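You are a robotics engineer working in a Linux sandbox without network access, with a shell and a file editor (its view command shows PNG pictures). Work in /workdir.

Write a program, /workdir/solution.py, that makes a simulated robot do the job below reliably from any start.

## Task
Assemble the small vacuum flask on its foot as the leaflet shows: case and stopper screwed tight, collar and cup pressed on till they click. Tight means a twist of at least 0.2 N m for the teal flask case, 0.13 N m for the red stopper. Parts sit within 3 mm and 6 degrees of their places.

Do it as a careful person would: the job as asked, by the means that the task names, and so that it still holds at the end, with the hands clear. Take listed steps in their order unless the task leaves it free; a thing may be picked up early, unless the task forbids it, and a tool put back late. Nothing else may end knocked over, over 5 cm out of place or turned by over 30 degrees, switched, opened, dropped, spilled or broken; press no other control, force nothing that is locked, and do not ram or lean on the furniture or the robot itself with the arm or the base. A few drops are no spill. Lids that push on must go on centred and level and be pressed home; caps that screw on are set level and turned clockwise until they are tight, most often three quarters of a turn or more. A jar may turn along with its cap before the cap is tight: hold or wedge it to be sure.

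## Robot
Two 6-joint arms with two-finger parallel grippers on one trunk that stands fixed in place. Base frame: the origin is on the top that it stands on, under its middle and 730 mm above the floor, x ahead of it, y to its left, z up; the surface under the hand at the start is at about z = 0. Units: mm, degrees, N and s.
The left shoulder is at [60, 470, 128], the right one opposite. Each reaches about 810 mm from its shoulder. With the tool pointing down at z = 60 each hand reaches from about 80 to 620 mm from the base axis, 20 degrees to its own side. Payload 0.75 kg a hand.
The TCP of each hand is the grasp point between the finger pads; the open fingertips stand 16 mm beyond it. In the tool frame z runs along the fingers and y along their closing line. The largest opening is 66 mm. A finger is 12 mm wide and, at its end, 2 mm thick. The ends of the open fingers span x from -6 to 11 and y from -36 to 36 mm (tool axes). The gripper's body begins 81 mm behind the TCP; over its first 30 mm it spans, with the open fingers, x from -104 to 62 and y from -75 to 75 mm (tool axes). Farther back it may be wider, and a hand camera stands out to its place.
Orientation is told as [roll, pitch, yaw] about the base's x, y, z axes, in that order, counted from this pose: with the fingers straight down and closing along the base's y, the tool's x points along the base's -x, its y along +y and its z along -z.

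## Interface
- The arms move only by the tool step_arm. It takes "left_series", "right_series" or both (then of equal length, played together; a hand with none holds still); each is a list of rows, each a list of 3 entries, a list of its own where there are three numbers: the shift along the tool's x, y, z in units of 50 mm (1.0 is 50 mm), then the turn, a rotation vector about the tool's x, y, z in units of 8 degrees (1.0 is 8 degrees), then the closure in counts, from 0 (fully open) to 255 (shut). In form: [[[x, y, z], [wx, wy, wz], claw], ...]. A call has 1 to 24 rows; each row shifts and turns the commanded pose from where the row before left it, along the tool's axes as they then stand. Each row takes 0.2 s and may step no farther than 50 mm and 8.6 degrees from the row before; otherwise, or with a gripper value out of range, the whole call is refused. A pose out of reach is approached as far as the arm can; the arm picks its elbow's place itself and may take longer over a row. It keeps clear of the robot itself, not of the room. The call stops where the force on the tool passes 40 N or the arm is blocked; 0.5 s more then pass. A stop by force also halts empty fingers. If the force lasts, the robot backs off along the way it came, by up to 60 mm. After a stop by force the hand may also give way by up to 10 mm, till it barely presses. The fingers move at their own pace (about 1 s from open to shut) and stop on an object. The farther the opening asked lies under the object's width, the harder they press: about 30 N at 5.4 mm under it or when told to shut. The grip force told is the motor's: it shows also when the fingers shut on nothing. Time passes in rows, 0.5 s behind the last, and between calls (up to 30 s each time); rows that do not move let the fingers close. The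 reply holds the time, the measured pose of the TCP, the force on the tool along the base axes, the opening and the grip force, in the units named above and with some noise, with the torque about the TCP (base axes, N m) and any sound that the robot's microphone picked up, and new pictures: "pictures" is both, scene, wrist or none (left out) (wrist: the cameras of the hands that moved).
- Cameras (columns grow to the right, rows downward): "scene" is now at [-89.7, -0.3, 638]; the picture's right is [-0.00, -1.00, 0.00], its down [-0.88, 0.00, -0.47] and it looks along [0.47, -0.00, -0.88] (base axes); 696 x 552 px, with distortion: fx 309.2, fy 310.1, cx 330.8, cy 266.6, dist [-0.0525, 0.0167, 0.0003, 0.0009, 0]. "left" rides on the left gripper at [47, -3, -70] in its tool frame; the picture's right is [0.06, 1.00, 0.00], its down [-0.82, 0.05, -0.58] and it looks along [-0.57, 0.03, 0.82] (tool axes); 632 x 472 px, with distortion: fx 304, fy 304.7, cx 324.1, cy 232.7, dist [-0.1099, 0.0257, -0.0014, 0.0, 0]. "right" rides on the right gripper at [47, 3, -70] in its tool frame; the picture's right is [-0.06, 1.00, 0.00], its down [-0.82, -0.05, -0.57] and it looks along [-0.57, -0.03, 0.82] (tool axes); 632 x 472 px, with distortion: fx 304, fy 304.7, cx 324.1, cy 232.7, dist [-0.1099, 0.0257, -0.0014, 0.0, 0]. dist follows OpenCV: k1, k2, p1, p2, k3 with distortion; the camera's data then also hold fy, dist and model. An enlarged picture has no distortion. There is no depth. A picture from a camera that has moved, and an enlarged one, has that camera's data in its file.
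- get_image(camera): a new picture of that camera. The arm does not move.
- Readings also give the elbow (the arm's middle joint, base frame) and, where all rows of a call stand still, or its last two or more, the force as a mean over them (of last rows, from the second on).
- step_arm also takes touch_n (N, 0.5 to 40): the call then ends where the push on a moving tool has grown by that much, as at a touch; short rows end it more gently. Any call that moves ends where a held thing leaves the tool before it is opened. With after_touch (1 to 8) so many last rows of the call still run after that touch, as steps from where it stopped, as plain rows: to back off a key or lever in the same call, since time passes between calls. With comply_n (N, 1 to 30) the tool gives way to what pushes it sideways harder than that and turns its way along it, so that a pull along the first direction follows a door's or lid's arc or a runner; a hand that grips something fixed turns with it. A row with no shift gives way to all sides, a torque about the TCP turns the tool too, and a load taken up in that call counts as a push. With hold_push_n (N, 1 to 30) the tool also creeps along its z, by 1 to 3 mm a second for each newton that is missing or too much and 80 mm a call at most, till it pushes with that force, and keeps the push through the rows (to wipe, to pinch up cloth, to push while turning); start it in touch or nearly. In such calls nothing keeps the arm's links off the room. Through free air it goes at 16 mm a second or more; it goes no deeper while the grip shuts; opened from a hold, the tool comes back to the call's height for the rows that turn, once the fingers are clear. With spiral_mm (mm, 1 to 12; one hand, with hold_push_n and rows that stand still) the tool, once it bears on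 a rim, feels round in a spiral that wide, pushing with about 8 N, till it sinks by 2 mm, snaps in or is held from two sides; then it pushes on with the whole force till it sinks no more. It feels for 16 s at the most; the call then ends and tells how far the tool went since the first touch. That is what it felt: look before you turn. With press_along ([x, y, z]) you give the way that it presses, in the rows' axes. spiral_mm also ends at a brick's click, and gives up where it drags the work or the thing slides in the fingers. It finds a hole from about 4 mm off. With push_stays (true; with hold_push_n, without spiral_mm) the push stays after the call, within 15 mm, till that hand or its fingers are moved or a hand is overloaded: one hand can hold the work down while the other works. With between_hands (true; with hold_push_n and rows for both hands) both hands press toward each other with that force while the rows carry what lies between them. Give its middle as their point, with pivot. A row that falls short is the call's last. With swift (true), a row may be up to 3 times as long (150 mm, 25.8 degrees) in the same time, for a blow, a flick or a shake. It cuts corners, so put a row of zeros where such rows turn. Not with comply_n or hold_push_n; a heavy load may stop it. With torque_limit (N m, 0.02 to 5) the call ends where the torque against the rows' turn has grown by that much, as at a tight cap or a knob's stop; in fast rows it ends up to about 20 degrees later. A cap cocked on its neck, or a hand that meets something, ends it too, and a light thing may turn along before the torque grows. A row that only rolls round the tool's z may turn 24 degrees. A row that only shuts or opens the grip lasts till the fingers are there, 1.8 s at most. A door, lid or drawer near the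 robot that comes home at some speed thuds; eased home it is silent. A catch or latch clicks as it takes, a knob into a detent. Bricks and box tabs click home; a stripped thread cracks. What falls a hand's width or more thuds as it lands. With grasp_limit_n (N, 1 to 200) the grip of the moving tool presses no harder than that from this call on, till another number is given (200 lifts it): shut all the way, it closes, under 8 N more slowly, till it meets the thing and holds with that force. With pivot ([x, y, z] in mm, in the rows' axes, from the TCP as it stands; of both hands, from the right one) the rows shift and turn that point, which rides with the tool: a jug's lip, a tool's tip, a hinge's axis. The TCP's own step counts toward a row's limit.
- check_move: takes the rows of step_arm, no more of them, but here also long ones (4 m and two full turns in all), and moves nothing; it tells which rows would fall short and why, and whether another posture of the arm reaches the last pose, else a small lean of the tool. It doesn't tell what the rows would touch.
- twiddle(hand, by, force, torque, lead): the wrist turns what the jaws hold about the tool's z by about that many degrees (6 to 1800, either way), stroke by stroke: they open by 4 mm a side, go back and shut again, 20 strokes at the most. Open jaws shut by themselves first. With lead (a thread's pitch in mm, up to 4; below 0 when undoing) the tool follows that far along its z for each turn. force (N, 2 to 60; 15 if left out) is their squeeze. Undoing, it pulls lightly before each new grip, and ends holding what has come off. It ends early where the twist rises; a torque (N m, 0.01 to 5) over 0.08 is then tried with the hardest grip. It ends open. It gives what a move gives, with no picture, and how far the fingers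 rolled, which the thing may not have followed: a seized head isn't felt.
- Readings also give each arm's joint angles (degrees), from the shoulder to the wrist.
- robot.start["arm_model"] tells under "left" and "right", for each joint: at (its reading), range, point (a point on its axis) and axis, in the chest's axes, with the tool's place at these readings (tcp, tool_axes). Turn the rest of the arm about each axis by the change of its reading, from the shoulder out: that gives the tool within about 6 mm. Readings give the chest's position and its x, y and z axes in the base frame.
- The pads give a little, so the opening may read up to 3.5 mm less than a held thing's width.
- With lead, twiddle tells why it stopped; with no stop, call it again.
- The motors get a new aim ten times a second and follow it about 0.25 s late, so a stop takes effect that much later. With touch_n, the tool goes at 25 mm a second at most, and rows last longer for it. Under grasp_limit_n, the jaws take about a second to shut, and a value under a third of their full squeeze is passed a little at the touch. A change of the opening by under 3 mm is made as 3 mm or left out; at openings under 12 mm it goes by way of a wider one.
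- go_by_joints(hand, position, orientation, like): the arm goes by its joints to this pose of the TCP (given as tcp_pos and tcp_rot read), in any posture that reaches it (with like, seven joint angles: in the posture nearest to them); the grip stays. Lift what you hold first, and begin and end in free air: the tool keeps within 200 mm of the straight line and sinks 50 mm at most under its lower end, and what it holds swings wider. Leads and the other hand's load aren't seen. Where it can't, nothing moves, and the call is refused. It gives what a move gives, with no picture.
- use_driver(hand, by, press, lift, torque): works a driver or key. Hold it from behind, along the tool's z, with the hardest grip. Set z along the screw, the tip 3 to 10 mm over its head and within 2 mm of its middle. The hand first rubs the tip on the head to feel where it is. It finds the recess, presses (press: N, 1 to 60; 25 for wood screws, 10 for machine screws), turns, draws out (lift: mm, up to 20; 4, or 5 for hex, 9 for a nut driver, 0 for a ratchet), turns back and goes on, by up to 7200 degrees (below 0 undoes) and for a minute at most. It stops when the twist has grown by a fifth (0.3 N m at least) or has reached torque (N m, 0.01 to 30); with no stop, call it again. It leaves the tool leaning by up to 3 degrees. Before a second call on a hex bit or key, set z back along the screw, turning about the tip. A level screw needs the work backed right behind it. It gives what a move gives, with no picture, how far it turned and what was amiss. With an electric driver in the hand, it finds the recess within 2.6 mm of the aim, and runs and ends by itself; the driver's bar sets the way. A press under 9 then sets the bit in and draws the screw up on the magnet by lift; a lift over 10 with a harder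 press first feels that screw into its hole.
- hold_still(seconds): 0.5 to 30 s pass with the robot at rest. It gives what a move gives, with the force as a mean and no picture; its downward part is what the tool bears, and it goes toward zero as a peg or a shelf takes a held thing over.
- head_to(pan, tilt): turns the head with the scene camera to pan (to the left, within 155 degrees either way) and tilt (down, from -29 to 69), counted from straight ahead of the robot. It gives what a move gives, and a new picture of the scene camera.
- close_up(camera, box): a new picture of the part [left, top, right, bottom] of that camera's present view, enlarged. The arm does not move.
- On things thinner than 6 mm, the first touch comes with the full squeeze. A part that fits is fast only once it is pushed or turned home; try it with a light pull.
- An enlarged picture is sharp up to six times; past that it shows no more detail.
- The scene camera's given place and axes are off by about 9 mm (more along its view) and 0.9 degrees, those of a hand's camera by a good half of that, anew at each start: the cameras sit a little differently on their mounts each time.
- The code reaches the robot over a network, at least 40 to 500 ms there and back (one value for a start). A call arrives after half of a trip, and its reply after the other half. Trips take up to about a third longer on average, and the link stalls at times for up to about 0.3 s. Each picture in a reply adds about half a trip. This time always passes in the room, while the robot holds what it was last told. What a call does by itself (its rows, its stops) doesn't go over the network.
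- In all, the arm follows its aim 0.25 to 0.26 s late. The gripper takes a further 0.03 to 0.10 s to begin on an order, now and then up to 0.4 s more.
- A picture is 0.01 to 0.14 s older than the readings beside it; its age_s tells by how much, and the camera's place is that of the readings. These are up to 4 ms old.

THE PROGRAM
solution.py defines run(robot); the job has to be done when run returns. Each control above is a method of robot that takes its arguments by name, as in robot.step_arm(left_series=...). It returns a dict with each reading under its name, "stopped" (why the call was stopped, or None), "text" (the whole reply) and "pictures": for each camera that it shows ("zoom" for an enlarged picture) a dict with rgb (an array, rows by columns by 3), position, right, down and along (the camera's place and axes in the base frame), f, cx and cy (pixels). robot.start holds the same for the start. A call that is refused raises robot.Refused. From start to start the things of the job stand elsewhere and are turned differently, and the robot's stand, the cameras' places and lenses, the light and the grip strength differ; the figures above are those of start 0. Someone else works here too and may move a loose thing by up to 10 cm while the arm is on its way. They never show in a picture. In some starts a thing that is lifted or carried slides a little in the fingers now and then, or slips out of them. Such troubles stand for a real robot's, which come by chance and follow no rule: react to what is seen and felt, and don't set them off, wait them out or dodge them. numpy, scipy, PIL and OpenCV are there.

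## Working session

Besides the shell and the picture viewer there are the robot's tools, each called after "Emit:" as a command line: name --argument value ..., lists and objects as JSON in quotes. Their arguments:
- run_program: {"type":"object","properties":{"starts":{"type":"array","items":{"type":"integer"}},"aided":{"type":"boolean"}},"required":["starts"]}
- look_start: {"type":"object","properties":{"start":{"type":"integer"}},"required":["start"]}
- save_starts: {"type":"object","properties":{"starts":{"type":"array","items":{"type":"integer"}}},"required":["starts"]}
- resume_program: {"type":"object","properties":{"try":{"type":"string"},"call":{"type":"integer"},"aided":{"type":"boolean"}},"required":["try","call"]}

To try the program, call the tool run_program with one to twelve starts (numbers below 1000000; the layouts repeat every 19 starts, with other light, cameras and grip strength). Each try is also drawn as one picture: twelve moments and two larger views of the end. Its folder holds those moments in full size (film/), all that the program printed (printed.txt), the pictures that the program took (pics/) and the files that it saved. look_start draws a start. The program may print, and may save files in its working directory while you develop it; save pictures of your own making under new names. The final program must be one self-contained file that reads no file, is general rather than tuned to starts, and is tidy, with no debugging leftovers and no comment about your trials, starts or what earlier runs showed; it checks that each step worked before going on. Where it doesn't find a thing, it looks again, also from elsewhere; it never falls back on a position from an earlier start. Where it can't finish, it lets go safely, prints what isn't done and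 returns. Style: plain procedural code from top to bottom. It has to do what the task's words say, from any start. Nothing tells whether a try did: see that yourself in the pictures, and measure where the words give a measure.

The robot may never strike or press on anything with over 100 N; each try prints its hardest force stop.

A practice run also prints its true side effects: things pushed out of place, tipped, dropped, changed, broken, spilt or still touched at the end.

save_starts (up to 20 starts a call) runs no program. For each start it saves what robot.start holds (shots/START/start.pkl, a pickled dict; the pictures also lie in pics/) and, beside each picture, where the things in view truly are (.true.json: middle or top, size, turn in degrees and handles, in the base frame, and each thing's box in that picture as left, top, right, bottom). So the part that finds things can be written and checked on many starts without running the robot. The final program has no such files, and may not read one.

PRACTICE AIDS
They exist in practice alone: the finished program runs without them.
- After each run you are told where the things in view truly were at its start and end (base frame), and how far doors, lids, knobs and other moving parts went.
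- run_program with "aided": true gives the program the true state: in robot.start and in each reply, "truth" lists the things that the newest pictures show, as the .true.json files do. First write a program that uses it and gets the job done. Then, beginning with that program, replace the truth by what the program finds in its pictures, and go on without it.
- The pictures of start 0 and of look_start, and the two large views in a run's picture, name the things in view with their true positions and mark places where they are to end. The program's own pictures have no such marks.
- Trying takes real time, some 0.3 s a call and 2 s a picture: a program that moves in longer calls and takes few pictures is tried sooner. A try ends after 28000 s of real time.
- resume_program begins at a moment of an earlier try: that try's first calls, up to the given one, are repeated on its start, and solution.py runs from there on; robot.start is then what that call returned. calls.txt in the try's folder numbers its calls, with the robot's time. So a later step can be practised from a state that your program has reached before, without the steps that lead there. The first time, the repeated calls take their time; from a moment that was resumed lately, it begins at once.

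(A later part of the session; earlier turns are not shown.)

```bash
cd /workdir && ./build.sh devtools.py && cp -r src /tmp/src_060 && cat src/30_outline.py src/40_find.py
```

```text
# ---------------------------------------------------------------- outlines

# The edges of an open finger that its camera sees, with y counted from the pad.
FINGER_EDGES = np.array([[(8.5, 0, 16), (-1, -0.1, 15.8)], [(-1, -0.1, 15.8), (-11.7, 2.9, -12.6)],
                         [(8.3, 1.9, 17.2), (10.2, 7.85, 5.8)]])


def behind_round(section, points, eye):
    """Which points a solid of revolution hides from the eye, all in the solid's frame."""
    a = np.array(section, float)
    b = np.roll(a, -1, 0)
    px, py, pz = points.T[:, :, None]
    dx, dy, dz = (eye - points).T[:, :, None]
    flat = a[:, 1] == b[:, 1]
    with np.errstate(all="ignore"):
        t = (a[flat, 1] - pz) / dz
        r = np.hypot(px + t * dx, py + t * dy)
        hidden = ((t > 0) & (t < 1) & ((r - a[flat, 0]) * (r - b[flat, 0]) < 0)).any(1)
        a, b = a[~flat], b[~flat]
        taper = (b[:, 0] - a[:, 0]) / (b[:, 1] - a[:, 1])
        r = a[:, 0] + taper * (pz - a[:, 1])
        square, linear = dx * dx + dy * dy - (taper * dz) ** 2, px * dx + py * dy - r * taper * dz
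        root = np.sqrt(linear ** 2 - square * (px * px + py * py - r * r))
        for t in ((-linear - root) / square, (-linear + root) / square):
            z = pz + t * dz
            hidden |= ((t > 0) & (t < 1) & ((z - a[:, 1]) * (z - b[:, 1]) < 0)).any(1)
    return hidden


def behind_boxes(boxes, points, eye):
    """Which points these boxes hide from the eye."""
    t = (boxes - points[:, None, None]) / (eye - points + 1e-9)[:, None, None]
    enter, leave = t.min(2).max(2), t.max(2).min(2)
    return ((enter < leave) & (leave > 0) & (enter < 1)).any(1)


def round_edges(section, eye, spacing):
    """Points and tangents of the rims and silhouettes of a solid of revolution."""
    a = np.array(section, float)
    run = np.roll(a, -1, 0) - a
    normal = run[:, ::-1] * [1, -1] / norm(run, axis=1)[:, None]
    far, facing = np.hypot(eye[0], eye[1]), np.arctan2(eye[1], eye[0])
    rows = []
    for i, (r, z) in enumerate(a):
        if r > 0:
            turn = np.linspace(0, 2 * np.pi, int(2 * np.pi * r / spacing) + 4, endpoint=False)
            below, above = [n[0] * (far * np.cos(turn - facing) - r) + n[1] * (eye[2] - z) > 0
                            for n in (normal[i - 1], normal[i])]
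            sharp = normal[i - 1] @ normal[i] < 0.75
            out = normal[i - 1] + normal[i]
            rows += [(t, r, 0, z, 0, 1, 0, out[0], 0, out[1])
                     for t in turn[(below != above) | (below & sharp)]]
        if normal[i, 0] > 0.05:
            reach = r - normal[i, 1] * (eye[2] - z) / normal[i, 0]
            if abs(reach) < far:
                count = max(1, int(norm(run[i]) / spacing))
                rows += [(facing + side * np.arccos(reach / far), r + u * run[i, 0], 0,
                          z + u * run[i, 1], run[i, 0], 0, run[i, 1], normal[i, 0], 0, normal[i, 1])
                         for side in (-1, 1) for u in (np.arange(count) + 0.5) / count]
    rows = np.array(rows)
    turn = Rotation.from_rotvec(rows[:, :1] * [0, 0, 1])
    points, tangents, outward = (turn.apply(rows[:, k:k + 3]) for k in (1, 4, 7))
    seen = ~behind_round(section, points + 0.15 * outward, eye)
    return points[seen], tangents[seen] / norm(tangents[seen], axis=1)[:, None]


def straight_edges(lines, spacing):
    points, tangents = [], []
    for start, end in lines:
        count = int(norm(end - start) / spacing)
        points += [start + (end - start) * (k + 1) / (count + 1) for k in range(count)]
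        tangents += [(end - start) / norm(end - start)] * count
    return np.array(points), np.array(tangents)


def foot_edges(eye):
    """The level edges of the plate, its clamps and the foot's eight flats, and the boss."""
    corners = np.pi / 8 + np.pi / 4 * np.arange(8)
    flats = 35.72 * np.c_[np.cos(corners), np.sin(corners)]
    loops = [np.c_[flats, np.full(8, z)] for z in (5, 17.3)]
    loops += [np.array([(x0, y0, z), (x1, y0, z), (x1, y1, z), (x0, y1, z)])
              for (x0, y0, low), (x1, y1, high) in PLATE for z in (low, high)]
    points, tangents = straight_edges(
        [line for loop in loops for line in zip(loop, np.roll(loop, -1, 0))], 3)
    sight = (eye - points) / norm(eye - points, axis=1)[:, None]
    seen = ~behind_boxes(PLATE, points + 0.1 * sight, eye)
    seen &= ~behind_round(PROFILE["foot"], points + 0.8 * sight, eye)
    rims, along = round_edges(PROFILE["foot"], eye, 3)
    boss = rims[:, 2] > 26
    return np.r_[points[seen], rims[boss]], np.r_[tangents[seen], along[boss]]


def visible_edges(job, viewer, name, poses=None):
    """The edges of a thing, in its frame, that nothing known hides from a camera."""
    poses = poses or {other: where(job, other) for other in (*HANDS, *job.pose)}
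    eye = (inv(poses[name]) @ poses[viewer])[:3, 3]
    if name in HANDS:
        finger = FINGER_EDGES + [0, job.opening[name] / 2, 0]
        return straight_edges(np.r_[finger, finger * [1, -1, 1]], 0.7)
    if name == "foot":
        points, tangents = foot_edges(eye)
    else:
        points, tangents = round_edges(PROFILE[name], eye, 2.5 if name in LONG else 1.5)
    seen = np.ones(len(points), bool)
    for other in poses:
        into = inv(poses[other])
        there, origin = apply(into @ poses[name], points), (into @ poses[viewer])[:3, 3]
        if other in HANDS:
            boxes = hand_boxes(job.opening[other])
            seen &= ~behind_boxes(boxes[:8] if viewer.startswith(other) else boxes, there, origin)
        elif other in PROFILE and other != name:
            there += 0.3 * (origin - there) / norm(eye)
            seen &= ~behind_round(PROFILE[other], there, origin)
    return points[seen], tangents[seen]


# ---------------------------------------------------------------- matching outlines to pictures

# The share of an outline that has to meet edges; what mirrors, glares or is dark shows fewer.
LEAST_SHARE = {"liner": 0.35, "seal": 0.43, "stopper": 0.38, "cup": 0.45}


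def prepared(picture, viewer):
    """A picture with what the matching needs: even noise, and edge directions."""
    smooth = cv2.GaussianBlur(16 * np.sqrt(picture["rgb"].astype(np.float32) + 8), (0, 0), 1)
    across, down = (cv2.Sobel(smooth, cv2.CV_32F, *order) / 8 for order in ((1, 0), (0, 1)))
    doubled = np.dstack([(across ** 2 - down ** 2).sum(2), (2 * across * down).sum(2)])
    power = norm(doubled, axis=2)
    grain = max(0.5, np.sqrt(np.median(power)))
    ridges = cv2.GaussianBlur(doubled / (power + 12 * grain ** 2)[..., None], (0, 0), 1.5)
    return dict(picture, viewer=viewer, size=np.array(power.shape[::-1]), smooth=smooth,
                ridges=ridges, grain=grain)


def project(picture, points):
    """The pixels of points that are given in the camera's frame."""
    depth = np.maximum(points[..., 2], 1e-3)
    x, y = points[..., 0] / depth, points[..., 1] / depth
    k1, k2, p1, p2 = picture.get("dist", np.zeros(4))[:4]
    r2 = np.minimum(x * x + y * y, 3)
    swell = 1 + k1 * r2 + k2 * r2 * r2
    x, y = (x * swell + 2 * p1 * x * y + p2 * (r2 + 2 * x * x),
            y * swell + 2 * p2 * x * y + p1 * (r2 + 2 * y * y))
    return np.stack([picture["cx"] + picture["f"] * x,
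                     picture["cy"] + picture.get("fy", picture["f"]) * y], -1)


def in_picture(picture, pose, points, margin=5):
    local = apply(pose, points)
    pixels = project(picture, local)
    inside = (pixels > margin) & (pixels < picture["size"] - margin)
    return inside.all(-1) & (local[..., 2] > 0.5 * norm(local, axis=-1))


def drawn(picture, pose, points, tangents):
    """Pixels and normals of an outline, and how the pixels follow a step of its pose."""
    pixels = project(picture, apply(pose, points))
    by_shift = np.stack([project(picture, apply(pose, points + 0.01 * axis)) - pixels
                         for axis in np.eye(3)], -1) / 0.01
    along = (by_shift @ tangents[..., None])[..., 0]
    normals = along[:, ::-1] * [1, -1] / (norm(along, axis=1)[:, None] + 1e-9)
    by_turn = np.radians(np.cross(points[:, None], by_shift))
    return pixels, normals, np.concatenate([by_shift, by_turn], -1)


def nearest_edges(picture, pixels, normals, reach):
    """How far along each normal the likeliest edge lies, and whether there is one."""
    steps = np.arange(-reach - 2, reach + 3)
    section = 0
    for beside in (-2, 0, 2):
        at = (pixels + beside * normals[:, ::-1] * [1, -1])[:, None]
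        at = (at + steps[:, None] * normals[:, None]).astype(np.float32)
        section = section + cv2.remap(picture["smooth"], at, None, cv2.INTER_LINEAR,
                                      borderMode=cv2.BORDER_REPLICATE) / 3
    rise = norm(section[:, 2:] - section[:, :-2], axis=2) / 2 / picture["grain"]
    inner, steps = rise[:, 1:-1], steps[2:-2]
    peak = (inner >= rise[:, :-2]) & (inner > rise[:, 2:]) & (inner > 1.8)
    worth = peak * np.log1p(inner) * np.exp(-(steps / reach) ** 2)
    best, row = worth.argmax(1), np.arange(len(pixels))
    left, top, right = rise[row, best], rise[row, best + 1], rise[row, best + 2]
    fine = np.clip(0.5 * (left - right) / (left - 2 * top + right - 1e-9), -0.5, 0.5)
    return steps[best] + fine, worth[row, best] > 0


def rough_step(picture, pose, points, tangents, cover):
    """Search the whole range of likely poses for the one whose outline meets most edges."""
    pixels, normals, slope = drawn(picture, pose, points, tangents)
    size, axes = np.linalg.eigh(cover)
    root = axes * np.sqrt(size)
    slide = slope.mean(0) @ root
    warp = (normals[:, None] @ (slope @ root - slide))[:, 0]
    _, spread, ways = np.linalg.svd(warp / np.sqrt(len(points)), full_matrices=False)
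    counts = [min(7, int(s * 1.2 + 0.5)) for s in spread[:2]]
    grids = [np.arange(-n, n + 1) * 2.5 / s for n, s in zip(counts, spread)]
    drift = slide @ slide.T + np.eye(2)
    reach = int(min(110, 3.5 * np.sqrt(drift.diagonal().max())))
    shifts = np.mgrid[-reach:reach + 1, -reach:reach + 1][::-1].transpose(1, 2, 0)
    unlikely = (shifts @ inv(drift) * shifts).sum(-1)
    first, second = np.pad(picture["ridges"].transpose(2, 0, 1), [(0, 0)] + [(reach, reach)] * 2)
    every = slice(None, None, max(1, len(points) // 120))
    best = -np.inf, pixels
    for amounts in product(*grids):
        trial = nudged(pose, root @ (amounts @ ways[:2]))
        moved, normals, _ = drawn(picture, trial, points, tangents)
        moved += pixels.mean(0) - moved.mean(0)
        corners = np.clip(moved[every].round(), 0, picture["size"] - 1)
        score = np.zeros(unlikely.shape, np.float32)
        for (u, v), (a, b) in zip(corners.astype(int), normals[every].tolist()):
            window = slice(v, v + 2 * reach + 1), slice(u, u + 2 * reach + 1)
            score += (a * a - b * b) * first[window] + 2 * a * b * second[window]
        score = score / len(corners) - 0.004 * (unlikely + np.dot(amounts, amounts))
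        if score.max() > best[0]:
            best = score.max(), moved + shifts.reshape(-1, 2)[score.argmax()]
    step = np.zeros(6)
    for _ in range(3):
        pixels, _, slope = drawn(picture, nudged(pose, step), points, tangents)
        slope = slope.reshape(-1, 6)
        wanted = slope.T @ ((best[1] - pixels).ravel() + slope @ step)
        step = np.linalg.solve(slope.T @ slope + 4 * len(points) * inv(cover) / 10, wanted)
    return step


def match(job, picture, name):
    """Fit a thing's outline to a picture. Gives the share of it that met edges, among others."""
    viewer = picture["viewer"]
    pose, slope = relation(job, viewer, name)
    sight = inv(pose)[:3, 3]
    shape_doubt = np.diag([0.1, 0.1, 0.1, 0.05, 0.05, 0.05]) ** 2
    size_doubt = 0.7 if name in SOFT and job.parent[name] in HANDS else 0.1
    shape_doubt[:3, :3] += np.outer(sight, sight) * (size_doubt / RADIUS.get(name, 20)) ** 2
    before = slope @ job.cover @ slope.T + shape_doubt
    fit = SimpleNamespace(slope=slope, shape_doubt=shape_doubt, step=np.zeros(6),
                          share=0.0, count=0, surprise=0.0, pose=where(job, name))
    poses = {other: where(job, other) for other in (*HANDS, *job.pose)}
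    for reach in (None, 4, 3, 3, 2, 2):
        if reach in (None, 4):
            poses[name] = poses[viewer] @ nudged(pose, fit.step)
            points, tangents = visible_edges(job, viewer, name, poses)
            inside = in_picture(picture, nudged(pose, fit.step), points)
            points, tangents = points[inside], tangents[inside]
            if len(points) < 20:
                return fit
        if reach is None:
            fit.step = rough_step(picture, pose, points, tangents, before)
            continue
        pixels, normals, by_step = drawn(picture, nudged(pose, fit.step), points, tangents)
        rows = (normals[:, None] @ by_step)[:, 0]
        offset, found = nearest_edges(picture, pixels, normals, reach)
        offset += rows @ fit.step
        for _ in range(4):
            miss = offset - rows @ fit.step
            weight = found / (1 + (miss / (0.25 * reach)) ** 2) * 100 / len(points)
            fit.weight, fit.pull = rows.T @ (rows * weight[:, None]), rows.T @ (weight * offset)
            fit.step = np.linalg.solve(fit.weight + inv(before), fit.pull)
    fit.share, fit.count = np.mean(found & (abs(miss) < 1)), len(points)
    fit.surprise = np.sqrt(fit.step @ inv(before) @ fit.step)
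    fit.pose = poses[viewer] @ nudged(pose, fit.step)
    return fit


def measure(job, picture, name):
    """Take a good match of a thing into the estimate; the better, the more it may surprise."""
    fit = match(job, picture, name)
    spare = fit.share - LEAST_SHARE.get(name, 0.5)
    good = spare >= 0 and fit.surprise < 3.5 + spare * min(12, fit.count / 6)
    if good:
        absorb(job, fit)
    return good


def likely_slides(job, picture, part):
    """The few poses, slid and swung between the pads, in which a held part meets most edges."""
    viewer, size = picture["viewer"], picture["size"]
    view, ridges = inv(job.pose[viewer]), cv2.GaussianBlur(picture["ridges"], (0, 0), 1.5)
    shifts = np.mgrid[-12:12:33j, 0:1, -12:12:33j].reshape(3, -1).T

    def best_shift(swing, skew):
        sideways = np.cross(job.pose[part][:3, 2], (0, 1, 0))
        pose = frame(PAD / 2, (0, swing, 0)) @ frame(turn=skew * sideways)
        pose = pose @ frame(-PAD / 2) @ job.pose[part]
        poses = {job.parent[part]: np.eye(4), viewer: job.pose[viewer], part: pose}
        points, tangents = visible_edges(job, viewer, part, poses)
        every = slice(None, None, max(1, len(points) // 100))
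        a, b = drawn(picture, view @ pose, points[every], tangents[every])[1].T
        pixels = project(picture, apply(view, apply(pose, points[every]) + shifts[:, None]))
        u, v = np.clip(pixels.round(), 0, size - 1).astype(int).transpose(2, 0, 1)
        score = (ridges[v, u] * np.c_[a * a - b * b, 2 * a * b]).sum((1, 2)) / max(1, len(a))
        return score.max(), frame(shifts[score.argmax()]) @ pose

    swings, chosen = range(-76, 77, 2) if part in LONG else range(-39, 40, 3), []
    for swing in sorted(swings, key=lambda swing: -best_shift(swing, 0)[0]):
        if len(chosen) < 3 and all(abs(swing - other) > 3 for other in chosen):
            chosen.append(swing)
    return [max((best_shift(swing, skew) for skew in np.arange(-6, 7, 1.5)),
                key=lambda entry: entry[0])[1] for swing in chosen]


def track(job, picture, name, doubt, guesses=()):
    """Measure a thing that may have shifted, if a shift explains the picture clearly better."""
    unmoved = match(job, picture, name)
    best = 4, job
    for guess in (job.pose[name], *guesses):
        trial = imagined(job)
        trial.pose[name] = guess
        loosen(trial, name, doubt)
        fit = match(trial, picture, name)
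        gain = (fit.share - max(unmoved.share, 0.3)) * fit.count
        if gain > best[0] + 8:
            best = gain, trial
    found = measure(best[1], picture, name)
    if found:
        vars(job).update(vars(best[1]))
    return found


# ---------------------------------------------------------------- finding things on the table

# Colours as ranges of log(red / green), log(blue / green) and log(green), less the table's.
COLOUR = {
    "case": [(-2, -0.25), (-1, 1), (-1, 2)],
    "foot": [(-2, -0.25), (-1, 1), (-1, 2)],
    "stand": [(-0.25, -0.05), (-0.2, 0.16), (-1.5, 1)],
    "cup": [(-0.27, -0.04), (-0.3, 0.35), (-0.7, 2)],
    "liner": [(-2, -0.06), (-1, 1), (-2, 2)],
    "collar": [(-0.27, -0.04), (-0.3, 0.3), (-0.3, 2)],
    "seal": [(-0.27, -0.05), (0.07, 0.4), (-0.2, 2)],
    "cushion": [(-0.3, -0.06), (0.05, 0.4), (-3, -0.05)],
    "ring": [(0.15, 3), (-3, -0.15), (-2, 2)],
    "stopper": [(0.2, 3), (-0.15, 1), (-2, 2)],
}
WORK_AREA = np.array([(-70, -560), (560, 560)])

# The corners of the leaflet on its prop, with a margin, from the middle of its lower edge.
LEAFLET = np.array([(x, y, z) for y in (-218, 218) for x, z in ((-4, 0), (200, 0), (96, 265))])


def table_grid(spacing):
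    (x0, y0), (x1, y1) = WORK_AREA
    return np.mgrid[x0:x1:spacing, y0:y1:spacing, 0:1].reshape(3, -1).T.astype(float)


def sample(job, picture, values, points):
    """A map's values where these points of the room lie in the picture, 0.4 outside it."""
    local = apply(inv(where(job, picture["viewer"])), points)
    pixels = project(picture, local).reshape(-1, 2).round().astype(int)
    kept = np.clip(pixels, 0, np.array(values.shape[1::-1]) - 1)
    found = values[kept[:, 1], kept[:, 0]].astype(np.float32)
    found[(kept != pixels).any(1)] = 0.4
    return found.reshape(points.shape[:-1] + values.shape[2:])


def tints(job, picture):
    """Each pixel's colour relative to the table's."""
    red, green, blue = np.log(cv2.GaussianBlur(picture["rgb"], (0, 0), 1) + np.float32(6)).T
    tint = np.array([red - green, blue - green, green]).T
    spots = table_grid(15)
    spots = spots[in_picture(picture, inv(where(job, picture["viewer"])), spots)]
    table = sample(job, picture, tint, spots)
    return tint - np.median(table[table[:, 0] >= np.median(table[:, 0])], axis=0)


@lru_cache(maxsize=None)
def solid_points(name):
    """Points spread through a round thing's material."""
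    section = np.array(PROFILE[name], np.float32)
    step = max(2, HEIGHT[name] / 16)
    inside = [(r, z) for r in np.arange(1, RADIUS[name] * (0.8 if name == "liner" else 1), 1.5)
              for z in np.arange(step / 2, HEIGHT[name], step)
              if cv2.pointPolygonTest(section, (r, z), False) > 0]
    r, z = np.array(inside)[np.linspace(0, len(inside) - 1, 90).astype(int)].T
    turn = 2.4 * np.arange(len(r))
    return np.c_[r * np.cos(turn), r * np.sin(turn), z]


@lru_cache(maxsize=None)
def hull_points(name):
    turn = np.linspace(0, 2 * np.pi, 16, endpoint=False)
    return np.array([(r * np.cos(t), r * np.sin(t), z) for r, z in PROFILE[name] for t in turn])


def blot(job, picture, mask, points):
    """Mark the convex area that these points of the room cover in the picture."""
    local = apply(inv(where(job, picture["viewer"])), points)
    local = local[local[:, 2] > 0.3 * norm(local, axis=1)]
    if len(local) > 2:
        cv2.fillConvexPoly(mask, cv2.convexHull(project(picture, local).astype(np.int32)), 1)


def find_leaflet(job, picture):
    """The leaflet's lower edge is where the wood ends along a line of its length."""
    pale = tints(job, picture)[..., 0] < -0.08
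    along = np.linspace(-205, 205, 21)
    inside = np.array([(x, y, 0) for x in (4, 12) for y in along])
    outside = np.array([(-5, y, 0) for y in along] + [(5, y, 0) for y in (-230, -220, 220, 230)])
    places = np.mgrid[330:640:3, -300:300:10, 0:1].reshape(3, -1).T
    best = 0.4, job.leaflet
    for turn in np.arange(-12, 13, 1.5):
        pose = frame(turn=(0, 0, turn))
        within, around = (sample(job, picture, pale, places[:, None] + apply(pose, points)).mean(1)
                          for points in (inside, outside))
        if (within - around).max() > best[0]:
            best = (within - around).max(), frame(places[(within - around).argmax()]) @ pose
    job.leaflet = best[1]


def on_table(name, tilt):
    """The pose of a thing that touches the table over the origin, its axis tilted so far."""
    if name == "foot":
        return np.eye(4)
    pose = frame(turn=(0, tilt, 0)) @ frame((0, 0, -HEIGHT[name] / 2))
    if name == "case":
        pose = spun(pose, PROPPED)
    return lifted(pose, -apply(pose, hull_points(name))[:, 2].min())


def of_colour(tint, name):
    low, high = np.array(COLOUR[name]).T
    return ((tint > low) & (tint < high)).all(-1)


def likely_poses(job, picture, coloured, name, rest):
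    """The few poses in which a thing best fills a patch of its colour."""
    inside = apply(rest, solid_points(name))
    hull = apply(rest, hull_points(name))
    ways = np.array([(np.cos(t), np.sin(t), 0) for t in np.arange(20) * np.pi / 10])
    high = hull[:, 2].max()
    outside = hull[(hull @ ways.T).argmax(0)] * [1, 1, 0] + ways * (high / 2 + 4) + [0, 0, high / 2]
    places = table_grid(4)
    near = inside[norm(inside[:, :2], axis=1).argsort()[:40:4]]
    places = places[sample(job, picture, coloured, places[:, None] + near).mean(1) > 0.45]
    scored = []
    for turn in [0] if abs(rest[2, 2]) > 0.99 else range(0, 360, 10):
        pose = frame(turn=(0, 0, turn))
        within, around = (sample(job, picture, coloured, places[:, None] + apply(pose, points))
                          for points in (inside, outside))
        score = within.mean(1) - 0.5 * around.mean(1)
        scored += [(score[i], frame(places[i]) @ pose @ rest) for i in score.argsort()[-60:]]
    chosen = []
    for score, pose in sorted(scored, key=lambda entry: -entry[0]):
        if score > 0.4 and len(chosen) < 5 and not any(
                norm(middle(name, pose) - middle(name, other)) < 20
                and angle(pose[:3, 2], other[:3, 2]) < 25 for other in chosen):
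            chosen.append(pose)
    return chosen


def overlap(picture, view, coloured, name, pose):
    """How well the patch that a thing would fill in this pose agrees with its colour, up to 1."""
    rings = apply(pose, hull_points(name)).reshape(-1, 16, 3)
    if name == "liner":
        # Its sides mirror the table, and only a strip along its top shows as grey.
        spokes = rings - rings.mean(1, keepdims=True)
        rings = rings - 0.3 * spokes + norm(spokes, axis=2, keepdims=True) * [0, 0, 0.36]
    pixels = project(picture, apply(view, rings))
    low = np.clip(pixels.min((0, 1)) - 12, 0, picture["size"] - 1).astype(int)
    high = np.clip(pixels.max((0, 1)) + 12, 1, picture["size"]).astype(int)
    window = coloured[low[1]:high[1], low[0]:high[0]]
    patch = np.zeros(window.shape, np.uint8)
    corners = [np.roll(pixels - low, shift, (0, 1)) for shift in ((0, 0), (0, 1), (1, 1), (1, 0))]
    for facet in (8 * np.stack(corners, 2)).astype(np.int32).reshape(-1, 4, 2):
        cv2.fillConvexPoly(patch, facet, 1, shift=3)
    hits = patch[window == 1].sum()
    return hits / ((window == 1).sum() + patch[window == 0].sum() + 0.1 * (patch.sum() - hits) + 1)


def best_overlap(job, picture, coloured, name, pose):
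    """Shift and turn a thing on the table till it covers its colour best."""
    view, about = inv(where(job, picture["viewer"])), frame(middle(name, pose))
    turning = 0 if abs(pose[2, 2]) > 0.99 else 150 / HEIGHT[name]

    def moved(step):
        return about @ frame((*step[:2], 0), (0, 0, step[2] * turning)) @ inv(about) @ pose

    best = minimize(lambda step: -overlap(picture, view, coloured, name, moved(step)), np.zeros(3),
                    method="Nelder-Mead",
                    options=dict(initial_simplex=5 * np.eye(4, 3, -1), xatol=0.7, fatol=0.02))
    return -best.fun, moved(best.x)


def find(job, picture, coloured, name, tilts):
    """Search a whole picture for a thing by colour and outline, and note where it is.

    A place counts for less where it was looked for in vain, or far from where it last was;
    the more so while it may only be hidden there.
    """
    best, last = (0, None), last_place(job, name)
    for tilt in tilts:
        for pose in likely_poses(job, picture, coloured, name, on_table(name, tilt)):
            score, pose = best_overlap(job, picture, coloured, name, pose)
            place = middle(name, pose)
            score -= 0.05 * sum(norm(place - other) < 25 for other in job.vacant) ** 2
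            if last is not None:
                too_far = max(0, norm((place - last)[:2]) - 120)
                score -= too_far / (200 if name in job.pose else 2000)
            trial = imagined(job)
            shift, turn = (1.2, 1) if name == "liner" else (3, 1 if name == "foot" else 6)
            put(trial, name, None, pose, [shift, shift, 0.1, 0.1, 0.1, turn])
            fit = match(trial, picture, name)
            believable = fit.share > max(LEAST_SHARE.get(name, 0.55), 1.15 - score)
            score += fit.share * (0.3 if name == "liner" else 1)
            if name in job.upset and abs(pose[2, 2]) < 0.1:
                score += 0.08 * pose[:3, 2] @ job.upset[name]
            if believable and score > best[0]:
                loosen(trial, name, [100, 100, 0, 0, 0, 0])
                absorb(trial, fit)
                best = score, trial
    if best[1] is not None:
        vars(job).update(vars(best[1]))
    return best[1] is not None


def find_handle(job, picture, span=180):
    """Turn the case about its axis till its handle covers what is teal beside its body."""
    pose, teal = match(job, picture, "case").pose, of_colour(tints(job, picture), "case")
    eye = (inv(pose) @ where(job, picture["viewer"]))[:3, 3]
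    line, _ = straight_edges(zip(HANDLE, HANDLE[1:]), 2)
    tube = (line[:, None] + 3.4 * np.r_[np.eye(3), -np.eye(3)]).reshape(-1, 3)
    best = 5, 0
    for turn in np.arange(-span, span, 0.5):
        points = apply(frame(turn=(0, 0, turn)), tube)
        beside = ~behind_round([(0, 0), (32, 0), (32, 150), (24, 177), (0, 177)],
                               2 * points - eye, eye)
        score = (sample(job, picture, teal, apply(pose, points)) - 0.72) @ beside
        best = max(best, (score - min(1.5 * abs(turn), 15), turn))
    spin(job, "case", best[1])


def search(job, picture, names):
    """Find these things in a picture, the large ones first."""
    tint = tints(job, picture)
    taken = np.zeros(tint.shape[:2], np.uint8)
    if job.leaflet is not None:
        blot(job, picture, taken, apply(job.leaflet, LEAFLET))
    for start, end, radius in TRUNK:
        blot(job, picture, taken, np.array([
            np.add(point, (radius * np.cos(t), radius * np.sin(t), 0))
            for point in (start, end) for t in range(19)]))
    for name in sorted(COLOUR, key=lambda name: name in names):
        if name in names:
            coloured = np.where(taken, np.float32(0.3), of_colour(tint, name))
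            if name in job.upset or not find(job, picture, coloured, name, RESTS[name][:1]):
                find(job, picture, coloured, name, RESTS[name])
            if name == "case" and name in job.pose:
                find_handle(job, picture)
        if name in job.pose:
            shape = hull_points(name)
            if name == "foot":
                shape = np.r_[shape, box_corners(PLATE[0])]
                for box in NEXT_DOOR:
                    blot(job, picture, taken, apply(where(job, name), box_corners(box)))
            blot(job, picture, taken, apply(where(job, name), shape))
```

```bash
cd /workdir && cat src/50_motion.py src/70_look.py
```

```text
# ---------------------------------------------------------------- moving

def require(condition, trouble):
    """Break off the present attempt where something has not worked."""
    if not condition:
        raise RuntimeError(trouble)


def act(job, control, **arguments):
    """Call one of the robot's controls, take in its readings and see that nothing was lost."""
    reply = getattr(job.robot, control)(**arguments)
    take_readings(job, reply)
    heard = reply.get("heard") or ""
    job.clicks += heard.count("snap") - heard.count("pop")
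    for hand in HANDS:
        part = load_of(job, hand)
        shut = job.opening[hand] < job.held_width - 5
        if part and (shut or "left the tool" in str(reply["stopped"])):
            lose(job, part)
            job.aim[hand] = None
            raise RuntimeError(f"the {part} slipped out of the fingers")
    return reply


def photograph(job, hand):
    still = {hand + "_series": [[[0, 0, 0], [0, 0, 0], job.claw[hand]]]}
    reply = act(job, "step_arm", pictures="wrist", **still)
    return prepared(reply["pictures"][hand], hand + " camera")


def enlarged(job, camera, box):
    return job.robot.close_up(camera=camera, box=[int(edge) for edge in box])["pictures"]["zoom"]


def joint_lag(hand, joints):
    """How far the joints sag from their aim, and how far friction holds them to either side."""
    loads = joint_loads(hand, joints)
    return (loads * [0, 0.63, 0.35, 0.5, 0.5, 0],
            np.array([0.13, 0.05, 0.05, 0.2, 0.22, 0.22]) + abs(loads) * [0, 0.42, 0.33, 0, 0, 0])


def take_aim(job, hand):
    """Give the arm a known aim again, just where it stands; fold it if the elbow swung through."""
    joints = job.joints[hand] - joint_lag(hand, job.joints[hand])[0]
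    if job.reply[hand + "_joint angles"][3] < angle(JOINT_STEP[2], (0, 0, 1)):
        joints[1:3] = -15, 100
    tool = link_poses(hand, joints)[6]
    with warnings.catch_warnings():
        warnings.simplefilter("ignore")
        turn = Rotation.from_matrix((tool @ inv(DOWN))[:3, :3]).as_euler("xyz", degrees=True)
    with suppress(job.robot.Refused):
        act(job, "go_by_joints", hand=hand, position=tool[:3, 3].tolist(),
            orientation=turn.tolist(), like=np.insert(joints, 2, 0).tolist())
        job.aim[hand] = tool


def send_rows(job, hand, steps, **options):
    """Send shifts and turns of the aim."""
    for first in range(0, len(steps), 24):
        chunk = steps[first:first + 24]
        rows = [[(step[:3] / 50).tolist(), (step[3:] / 8).tolist(), job.claw[hand]]
                for step in chunk]
        reply = act(job, "step_arm", **{hand + "_series": rows}, **options)
        feeling = "hold_push_n" in options or "torque_limit" in options
        if reply["stopped"] or feeling:
            job.aim[hand] = None
        require(feeling or not reply["stopped"], f"the {hand} arm was stopped: {reply['stopped']}")
        if job.aim[hand] is not None:
            for step in chunk:
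                job.aim[hand] = nudged(job.aim[hand], step)


def follow(job, hand, path):
    """Lead the joints through these readings, aiming off by their sag and friction."""
    joints = job.joints[hand]
    sag, friction = joint_lag(hand, joints)
    aim = job.aim[hand]
    if aim is None:
        aim = link_poses(hand, joints - sag)[6]
    ahead = joints_for(hand, aim) - joints + sag
    pull = np.clip(ahead / friction, -1, 1)
    rest = ahead - pull * friction
    steps = []
    for target in path:
        pull = np.clip(pull + (target - joints) / 0.15, -1, 1)
        rest = rest * np.exp(-norm(target - joints) / 40)
        joints = target
        sag, friction = joint_lag(hand, joints)
        new_aim = link_poses(hand, joints - sag + pull * friction + rest)[6]
        whole = gap(aim, new_aim)
        count = int(max(norm(whole[:3]) / 40, norm(whole[3:]) / 8.3)) + 1
        between = [nudged(aim, whole * k / count) for k in range(count + 1)]
        steps += [gap(a, b) for a, b in zip(between, between[1:])]
        aim = new_aim
    send_rows(job, hand, steps)


def slide_to(job, hand, goal, pace=10):
    """Move the tool in a straight line, by so many mm a row."""
    start = where(job, hand)
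    whole = gap(start, goal)
    count = int(max(norm(whole[:3]) / pace, norm(whole[3:]) / 6)) + 1
    follow(job, hand, [reading_for(job, hand, nudged(start, whole * (k + 1) / count))
                       for k in range(count)])


def settle(job, hand, goal, point=(0, 0, 0), within=1.5):
    """Bring the tool to a pose, till a point that rides with it is there, or till it bears."""
    for _ in range(6):
        slide_to(job, hand, goal)
        miss = apply(goal, point) - apply(where(job, hand), point)
        if norm(miss) < within or miss[2] < 0 and push(job, hand) > 7:
            break


def centre(job, hand, point, target, within):
    """Bring a point of the tool over a target by the wrist alone, whose joints stick least."""
    for _ in range(12):
        joints, place = job.joints[hand], apply(where(job, hand), point)
        miss = (target - place)[:2]
        wrist = np.eye(6)[3:]
        slope = [apply(tool_at(job, hand, joints + turn), point) - place for turn in wrist]
        slope = np.array(slope)[:, :2]
        turns = slope @ np.linalg.solve(slope.T @ slope + np.eye(2), miss)
        if norm(turns @ slope) < 0.92 * within or bears(job, hand):
            break
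        follow(job, hand, [joints + turns @ wrist])


def push(job, hand):
    """How hard the tool is pushed upward."""
    return job.reply[hand + "_ft_force"][2]


def bears(job, hand):
    """Whether the force on the tool is more than the joints' friction can feign."""
    return push(job, hand) > 9 or norm(job.reply[hand + "_ft_force"]) > 14


def sink(job, hand, depth):
    """Move straight down from where the tool is, so that no joint turns back."""
    slide_to(job, hand, lifted(where(job, hand), -depth), 6)


def descend(job, hand, point, target, within, guided=-np.inf):
    """Lower a point of the tool onto a target, or till it bears.

    It is kept over the target down to the height from which something else guides it.
    """

    def height():
        return apply(where(job, hand), point)[2]

    stalls = 0
    for _ in range(30):
        if height() < target[2] + 0.7 or stalls == 2 or bears(job, hand):
            break
        if not stalls and height() > guided:
            centre(job, hand, point, target, within)
        before, left = height(), height() - target[2]
        sink(job, hand, np.clip(left / 4, np.clip(left, 1.5, 3), 12))
        stalls = stalls + 1 if before - height() < 1 and push(job, hand) > 2.5 else 0


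def close_in(job, hand, tool):
    """Bring the open fingers exactly to a pose. The last way is downward, so no joint sticks."""
    settle(job, hand, lifted(tool, 4.5), PAD, 2.5)
    descend(job, hand, PAD, apply(tool, PAD), 1.2)
    centre(job, hand, PAD, apply(tool, PAD), 1)
    if push(job, hand) > 5:
        # Fingertips that rest on something would not close freely.
        take_aim(job, hand)
        slide_to(job, hand, lifted(where(job, hand), 1.5))
        centre(job, hand, PAD, apply(tool, PAD), 1.5)


def joint_path(hand, start, goal, pace):
    """Evenly spaced joint readings from one posture to another."""
    tools = [link_poses(hand, joints)[6] for joints in np.linspace(start, goal, 7)]
    steps = [gap(a, b) for a, b in zip(tools, tools[1:])]
    count = int(6 * max(max(norm(s[:3]) / pace, norm(s[3:]) / 7.5) for s in steps)) + 1
    return list(np.linspace(start, goal, count + 1)[1:])


def set_jaws(job, hand, opening, **options):
    job.claw[hand] = int(np.clip(255 * (1 - opening / 66), 0, 255))
    send_rows(job, hand, [np.zeros(6)] * 2, **options)




# ---------------------------------------------------------------- looking

def aim_head(job):
    """Turn the scene camera to the table, and divide its view of the work area in four."""
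    picture = act(job, "head_to", pan=0, tilt=63)["pictures"]["scene"]
    put(job, "scene camera", None, camera_pose(picture), [7, 7, 10, 1, 1, 1])
    job.lens["scene"] = picture
    pixels = project(picture, apply(inv(camera_pose(picture)), table_grid(40)))
    pixels = np.clip(pixels, 0, np.array(picture["rgb"].shape[1::-1]) - 1)
    low, size = pixels.min(0), np.ptp(pixels, axis=0)
    job.tiles = [np.r_[low + size * corner, low + size * np.add(corner, 0.52)]
                 for corner in product((0, 0.48), repeat=2)]


def overview(job, focus=750):
    """One sharp picture of the work area, put together from enlarged parts."""
    tiles = [enlarged(job, "scene", box) for box in job.tiles]
    spans = [(np.array([(0, 0), tile["rgb"].shape[1::-1]]) - [tile["cx"], tile["cy"]]) / tile["f"]
             for tile in tiles]
    low, high = np.min(spans, (0, 1)) * focus, np.max(spans, (0, 1)) * focus
    width, height = (high - low).astype(int)
    rgb = np.zeros((height, width, 3), np.uint8)
    for tile in tiles:
        k = focus / tile["f"]
        shift = np.array([(k, 0, -low[0] - k * tile["cx"]), (0, k, -low[1] - k * tile["cy"])])
        cv2.warpAffine(tile["rgb"], shift, (width, height), rgb, borderMode=cv2.BORDER_TRANSPARENT)
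    return prepared(dict(rgb=rgb, f=focus, cx=-low[0], cy=-low[1]), "scene camera")


def look_closer(job, part):
    """A much enlarged picture of a part, from the head."""
    lens = job.lens["scene"]
    centre = project(lens, apply(inv(where(job, "scene camera")), middle(part, where(job, part))))
    centre = np.clip(centre, 80, np.array(lens["rgb"].shape[1::-1]) - 81)
    return prepared(enlarged(job, "scene", np.r_[centre - 80, centre + 80]), "scene camera")


def locate(job, picture):
    """Find the things whose place is not known or has changed."""
    wanted = [name for name in COLOUR if name not in job.pose]
    for part in PARTS:
        if part in job.pose and job.parent[part] is None:
            loosen(job, part, [2, 2, 0, 0, 0, 2])
            if not measure(job, picture, part):
                wanted.append(part)
    if wanted:
        find_leaflet(job, picture)
        search(job, picture, wanted)
    for part in wanted:
        if part in job.upset and part in job.pose:
            search(job, look_closer(job, part), [part])


def suppose_seated(job, picture, part):
    """Take a lost part to have dropped into its seat if its colour shows there."""
    inside = apply(lifted(seat_of(job, part), SEAT[part][2]), solid_points(part))
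    if sample(job, picture, of_colour(tints(job, picture), part), inside).mean() > 0.5:
        put_in_seat(job, part, SEAT[part][2])


def survey(job):
    """See from the head where the loose things are, and whether the stack still stands."""
    picture = overview(job)
    locate(job, picture)
    for part in PARTS[len(job.done):][:1]:
        if part in job.upset and part not in job.pose:
            suppose_seated(job, picture, part)
    stack = stacked(job)
    for part in stack:
        fast = part in job.done and "case" in job.done
        if fast or track(job, picture, part, [2, 2, 2, 2, 2, 0]) or seen_closely(job, part):
            break
        print(f"The {part} has left its place.")
        lose(job, part)
    if stacked(job) != stack:
        locate(job, picture)


def observe(job, hand, names):
    """Take a picture with a hand's camera and measure these things. Gives those it showed."""
    picture = photograph(job, hand)
    seen = []
    for name in names:
        if name == "foot":
            found = measure(job, picture, name)
        elif job.parent[name] == hand:
            slides = likely_slides(job, picture, name)
            found = track(job, picture, name, [1.5, 1, 1.5, 3, 3, 3], slides)
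        elif job.parent[name] is None:
            found = track(job, picture, name, [3, 3, 0.5, 1, 1, 2])
            if found and name == "case":
                find_handle(job, picture)
        else:
            found = track(job, picture, name, [0.7, 0.7, 0.5, 2, 2, 0])
        if found:
            seen.append(name)
    return seen


def viewing(point, tilt, heading, distance):
    """The pose of a tool whose camera sees the point between the fingers from this far."""
    back = frame((0.375 * distance - 47, 0, 70 - 0.927 * distance))
    return frame(point) @ leaning(tilt, heading) @ back


def views_of(job, hand, point, distance):
    """The poses from which a hand can view a point with room to spare, the easiest first."""
    room = surroundings(job, hand)
    tools = [viewing(point, tilt, heading, distance)
             for tilt in (20, -10, -35, -65) for heading in range(0, 360, 20)]
    costs = np.array([awkwardness(job, hand, tool, room, 30) for tool in tools])
    return [tools[i] for i in costs.argsort() if costs[i] < np.inf]


def seen_closely(job, name):
    """Whether a hand's camera shows a thing where it is believed to be."""
    for hand in HANDS:
        for tool in views_of(job, hand, apply(where(job, name), (0, 0, HEIGHT[name])), 170)[:1]:
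            travel(job, hand, tool)
            seen = observe(job, hand, [name])
            park(job, hand)
            if seen:
                return True
    return False


def hunt(job, name):
    """Search the table with the hands' cameras for a thing that the head does not see."""
    spots = list(product((400, 250, 80), (0, 200, -200, 400, -400)))
    if name in job.last:
        last = job.last[name][:2]
        spots = [last] + sorted(spots, key=lambda spot: norm(spot - last))
    for (x, y), far_side in product(spots, (False, True)):
        hand = HANDS[bool(y < 0) != far_side]
        for tool in views_of(job, hand, (x, y, 0), 380)[:1]:
            set_jaws(job, hand, 66)
            travel(job, hand, tool)
            search(job, photograph(job, hand), [name])
            park(job, hand)
        if name in job.pose:
            return
    job.failed += [None] * 5
    raise RuntimeError(f"the {name} is nowhere to be seen")


def find_fingers(job, hand):
    """Learn how the camera sits on a hand from where it sees the open fingers."""
    viewer, best = hand + " camera", (0.6, None)
    picture = job.lens[hand] = photograph(job, hand)
    for shift in product((-5, 5), (-4, 4), (-8, 0, 8)):
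        trial = imagined(job)
        put_camera(trial, hand, picture, shift)
        fit = match(trial, picture, hand)
        if fit.share > best[0]:
            loosen(trial, viewer, [30, 30, 30, 0, 0, 0])
            absorb(trial, fit)
            best = fit.share, trial
    require(best[1], f"the {hand} camera did not make out the fingers")
    vars(job).update(vars(best[1]))


def calibrate(job, hand):
    """Learn an arm's errors by viewing the plate from postures that differ much."""
    visited, seen = [], []

    def novelty(tool):
        joints = reading_for(job, hand, tool)
        return min([norm((joints - other) * [3, 3, 3, 1, 1, 0.5]) for other in visited], default=0)

    doubt_arm(job, hand)
    set_jaws(job, hand, 66)
    for nearest in (330, 200, 200, 200, 200, 200):
        for distance in range(nearest, 400, 40):
            views = views_of(job, hand, middle("foot", where(job, "foot")), distance)
            if views:
                travel(job, hand, max(views, key=novelty))
                if not visited:
                    find_fingers(job, hand)
                seen += observe(job, hand, ["foot"])
                visited.append(job.joints[hand])
                break
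    park(job, hand)
    require(len(seen) > 3, f"the {hand} camera did not make out the plate")
    job.calibrated.append(hand)


def showing(job, hand, tool, name):
    """How much of a thing's upper end the hand's camera would see from a pose of the tool."""
    viewer = hand + " camera"
    trial = copy(job)
    trial.joints = {**job.joints, hand: reading_for(job, hand, tool)}
    points, _ = visible_edges(trial, viewer, name)
    points = points[points[:, 2] > HEIGHT[name] - 25]
    pose = inv(where(trial, viewer)) @ where(trial, name)
    return in_picture(job.lens[hand], pose, points, 15).sum()


def peek(job, hand, tool, name):
    """Go to a pose near this one from which the camera sees a thing past the hand's load."""
    room = surroundings(job, hand)
    best = 0, None
    for shift in product(range(-90, 91, 30), range(-90, 91, 30), (15, 40, 70)):
        view = frame(shift) @ tool
        worth = np.exp(-norm(shift) / 150)
        if worth * 250 > best[0] and awkwardness(job, hand, view, room, 8) < np.inf:
            worth *= showing(job, hand, view, name)
            if worth > best[0]:
                best = worth, view
    if best[1] is not None:
        travel(job, hand, best[1])
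```

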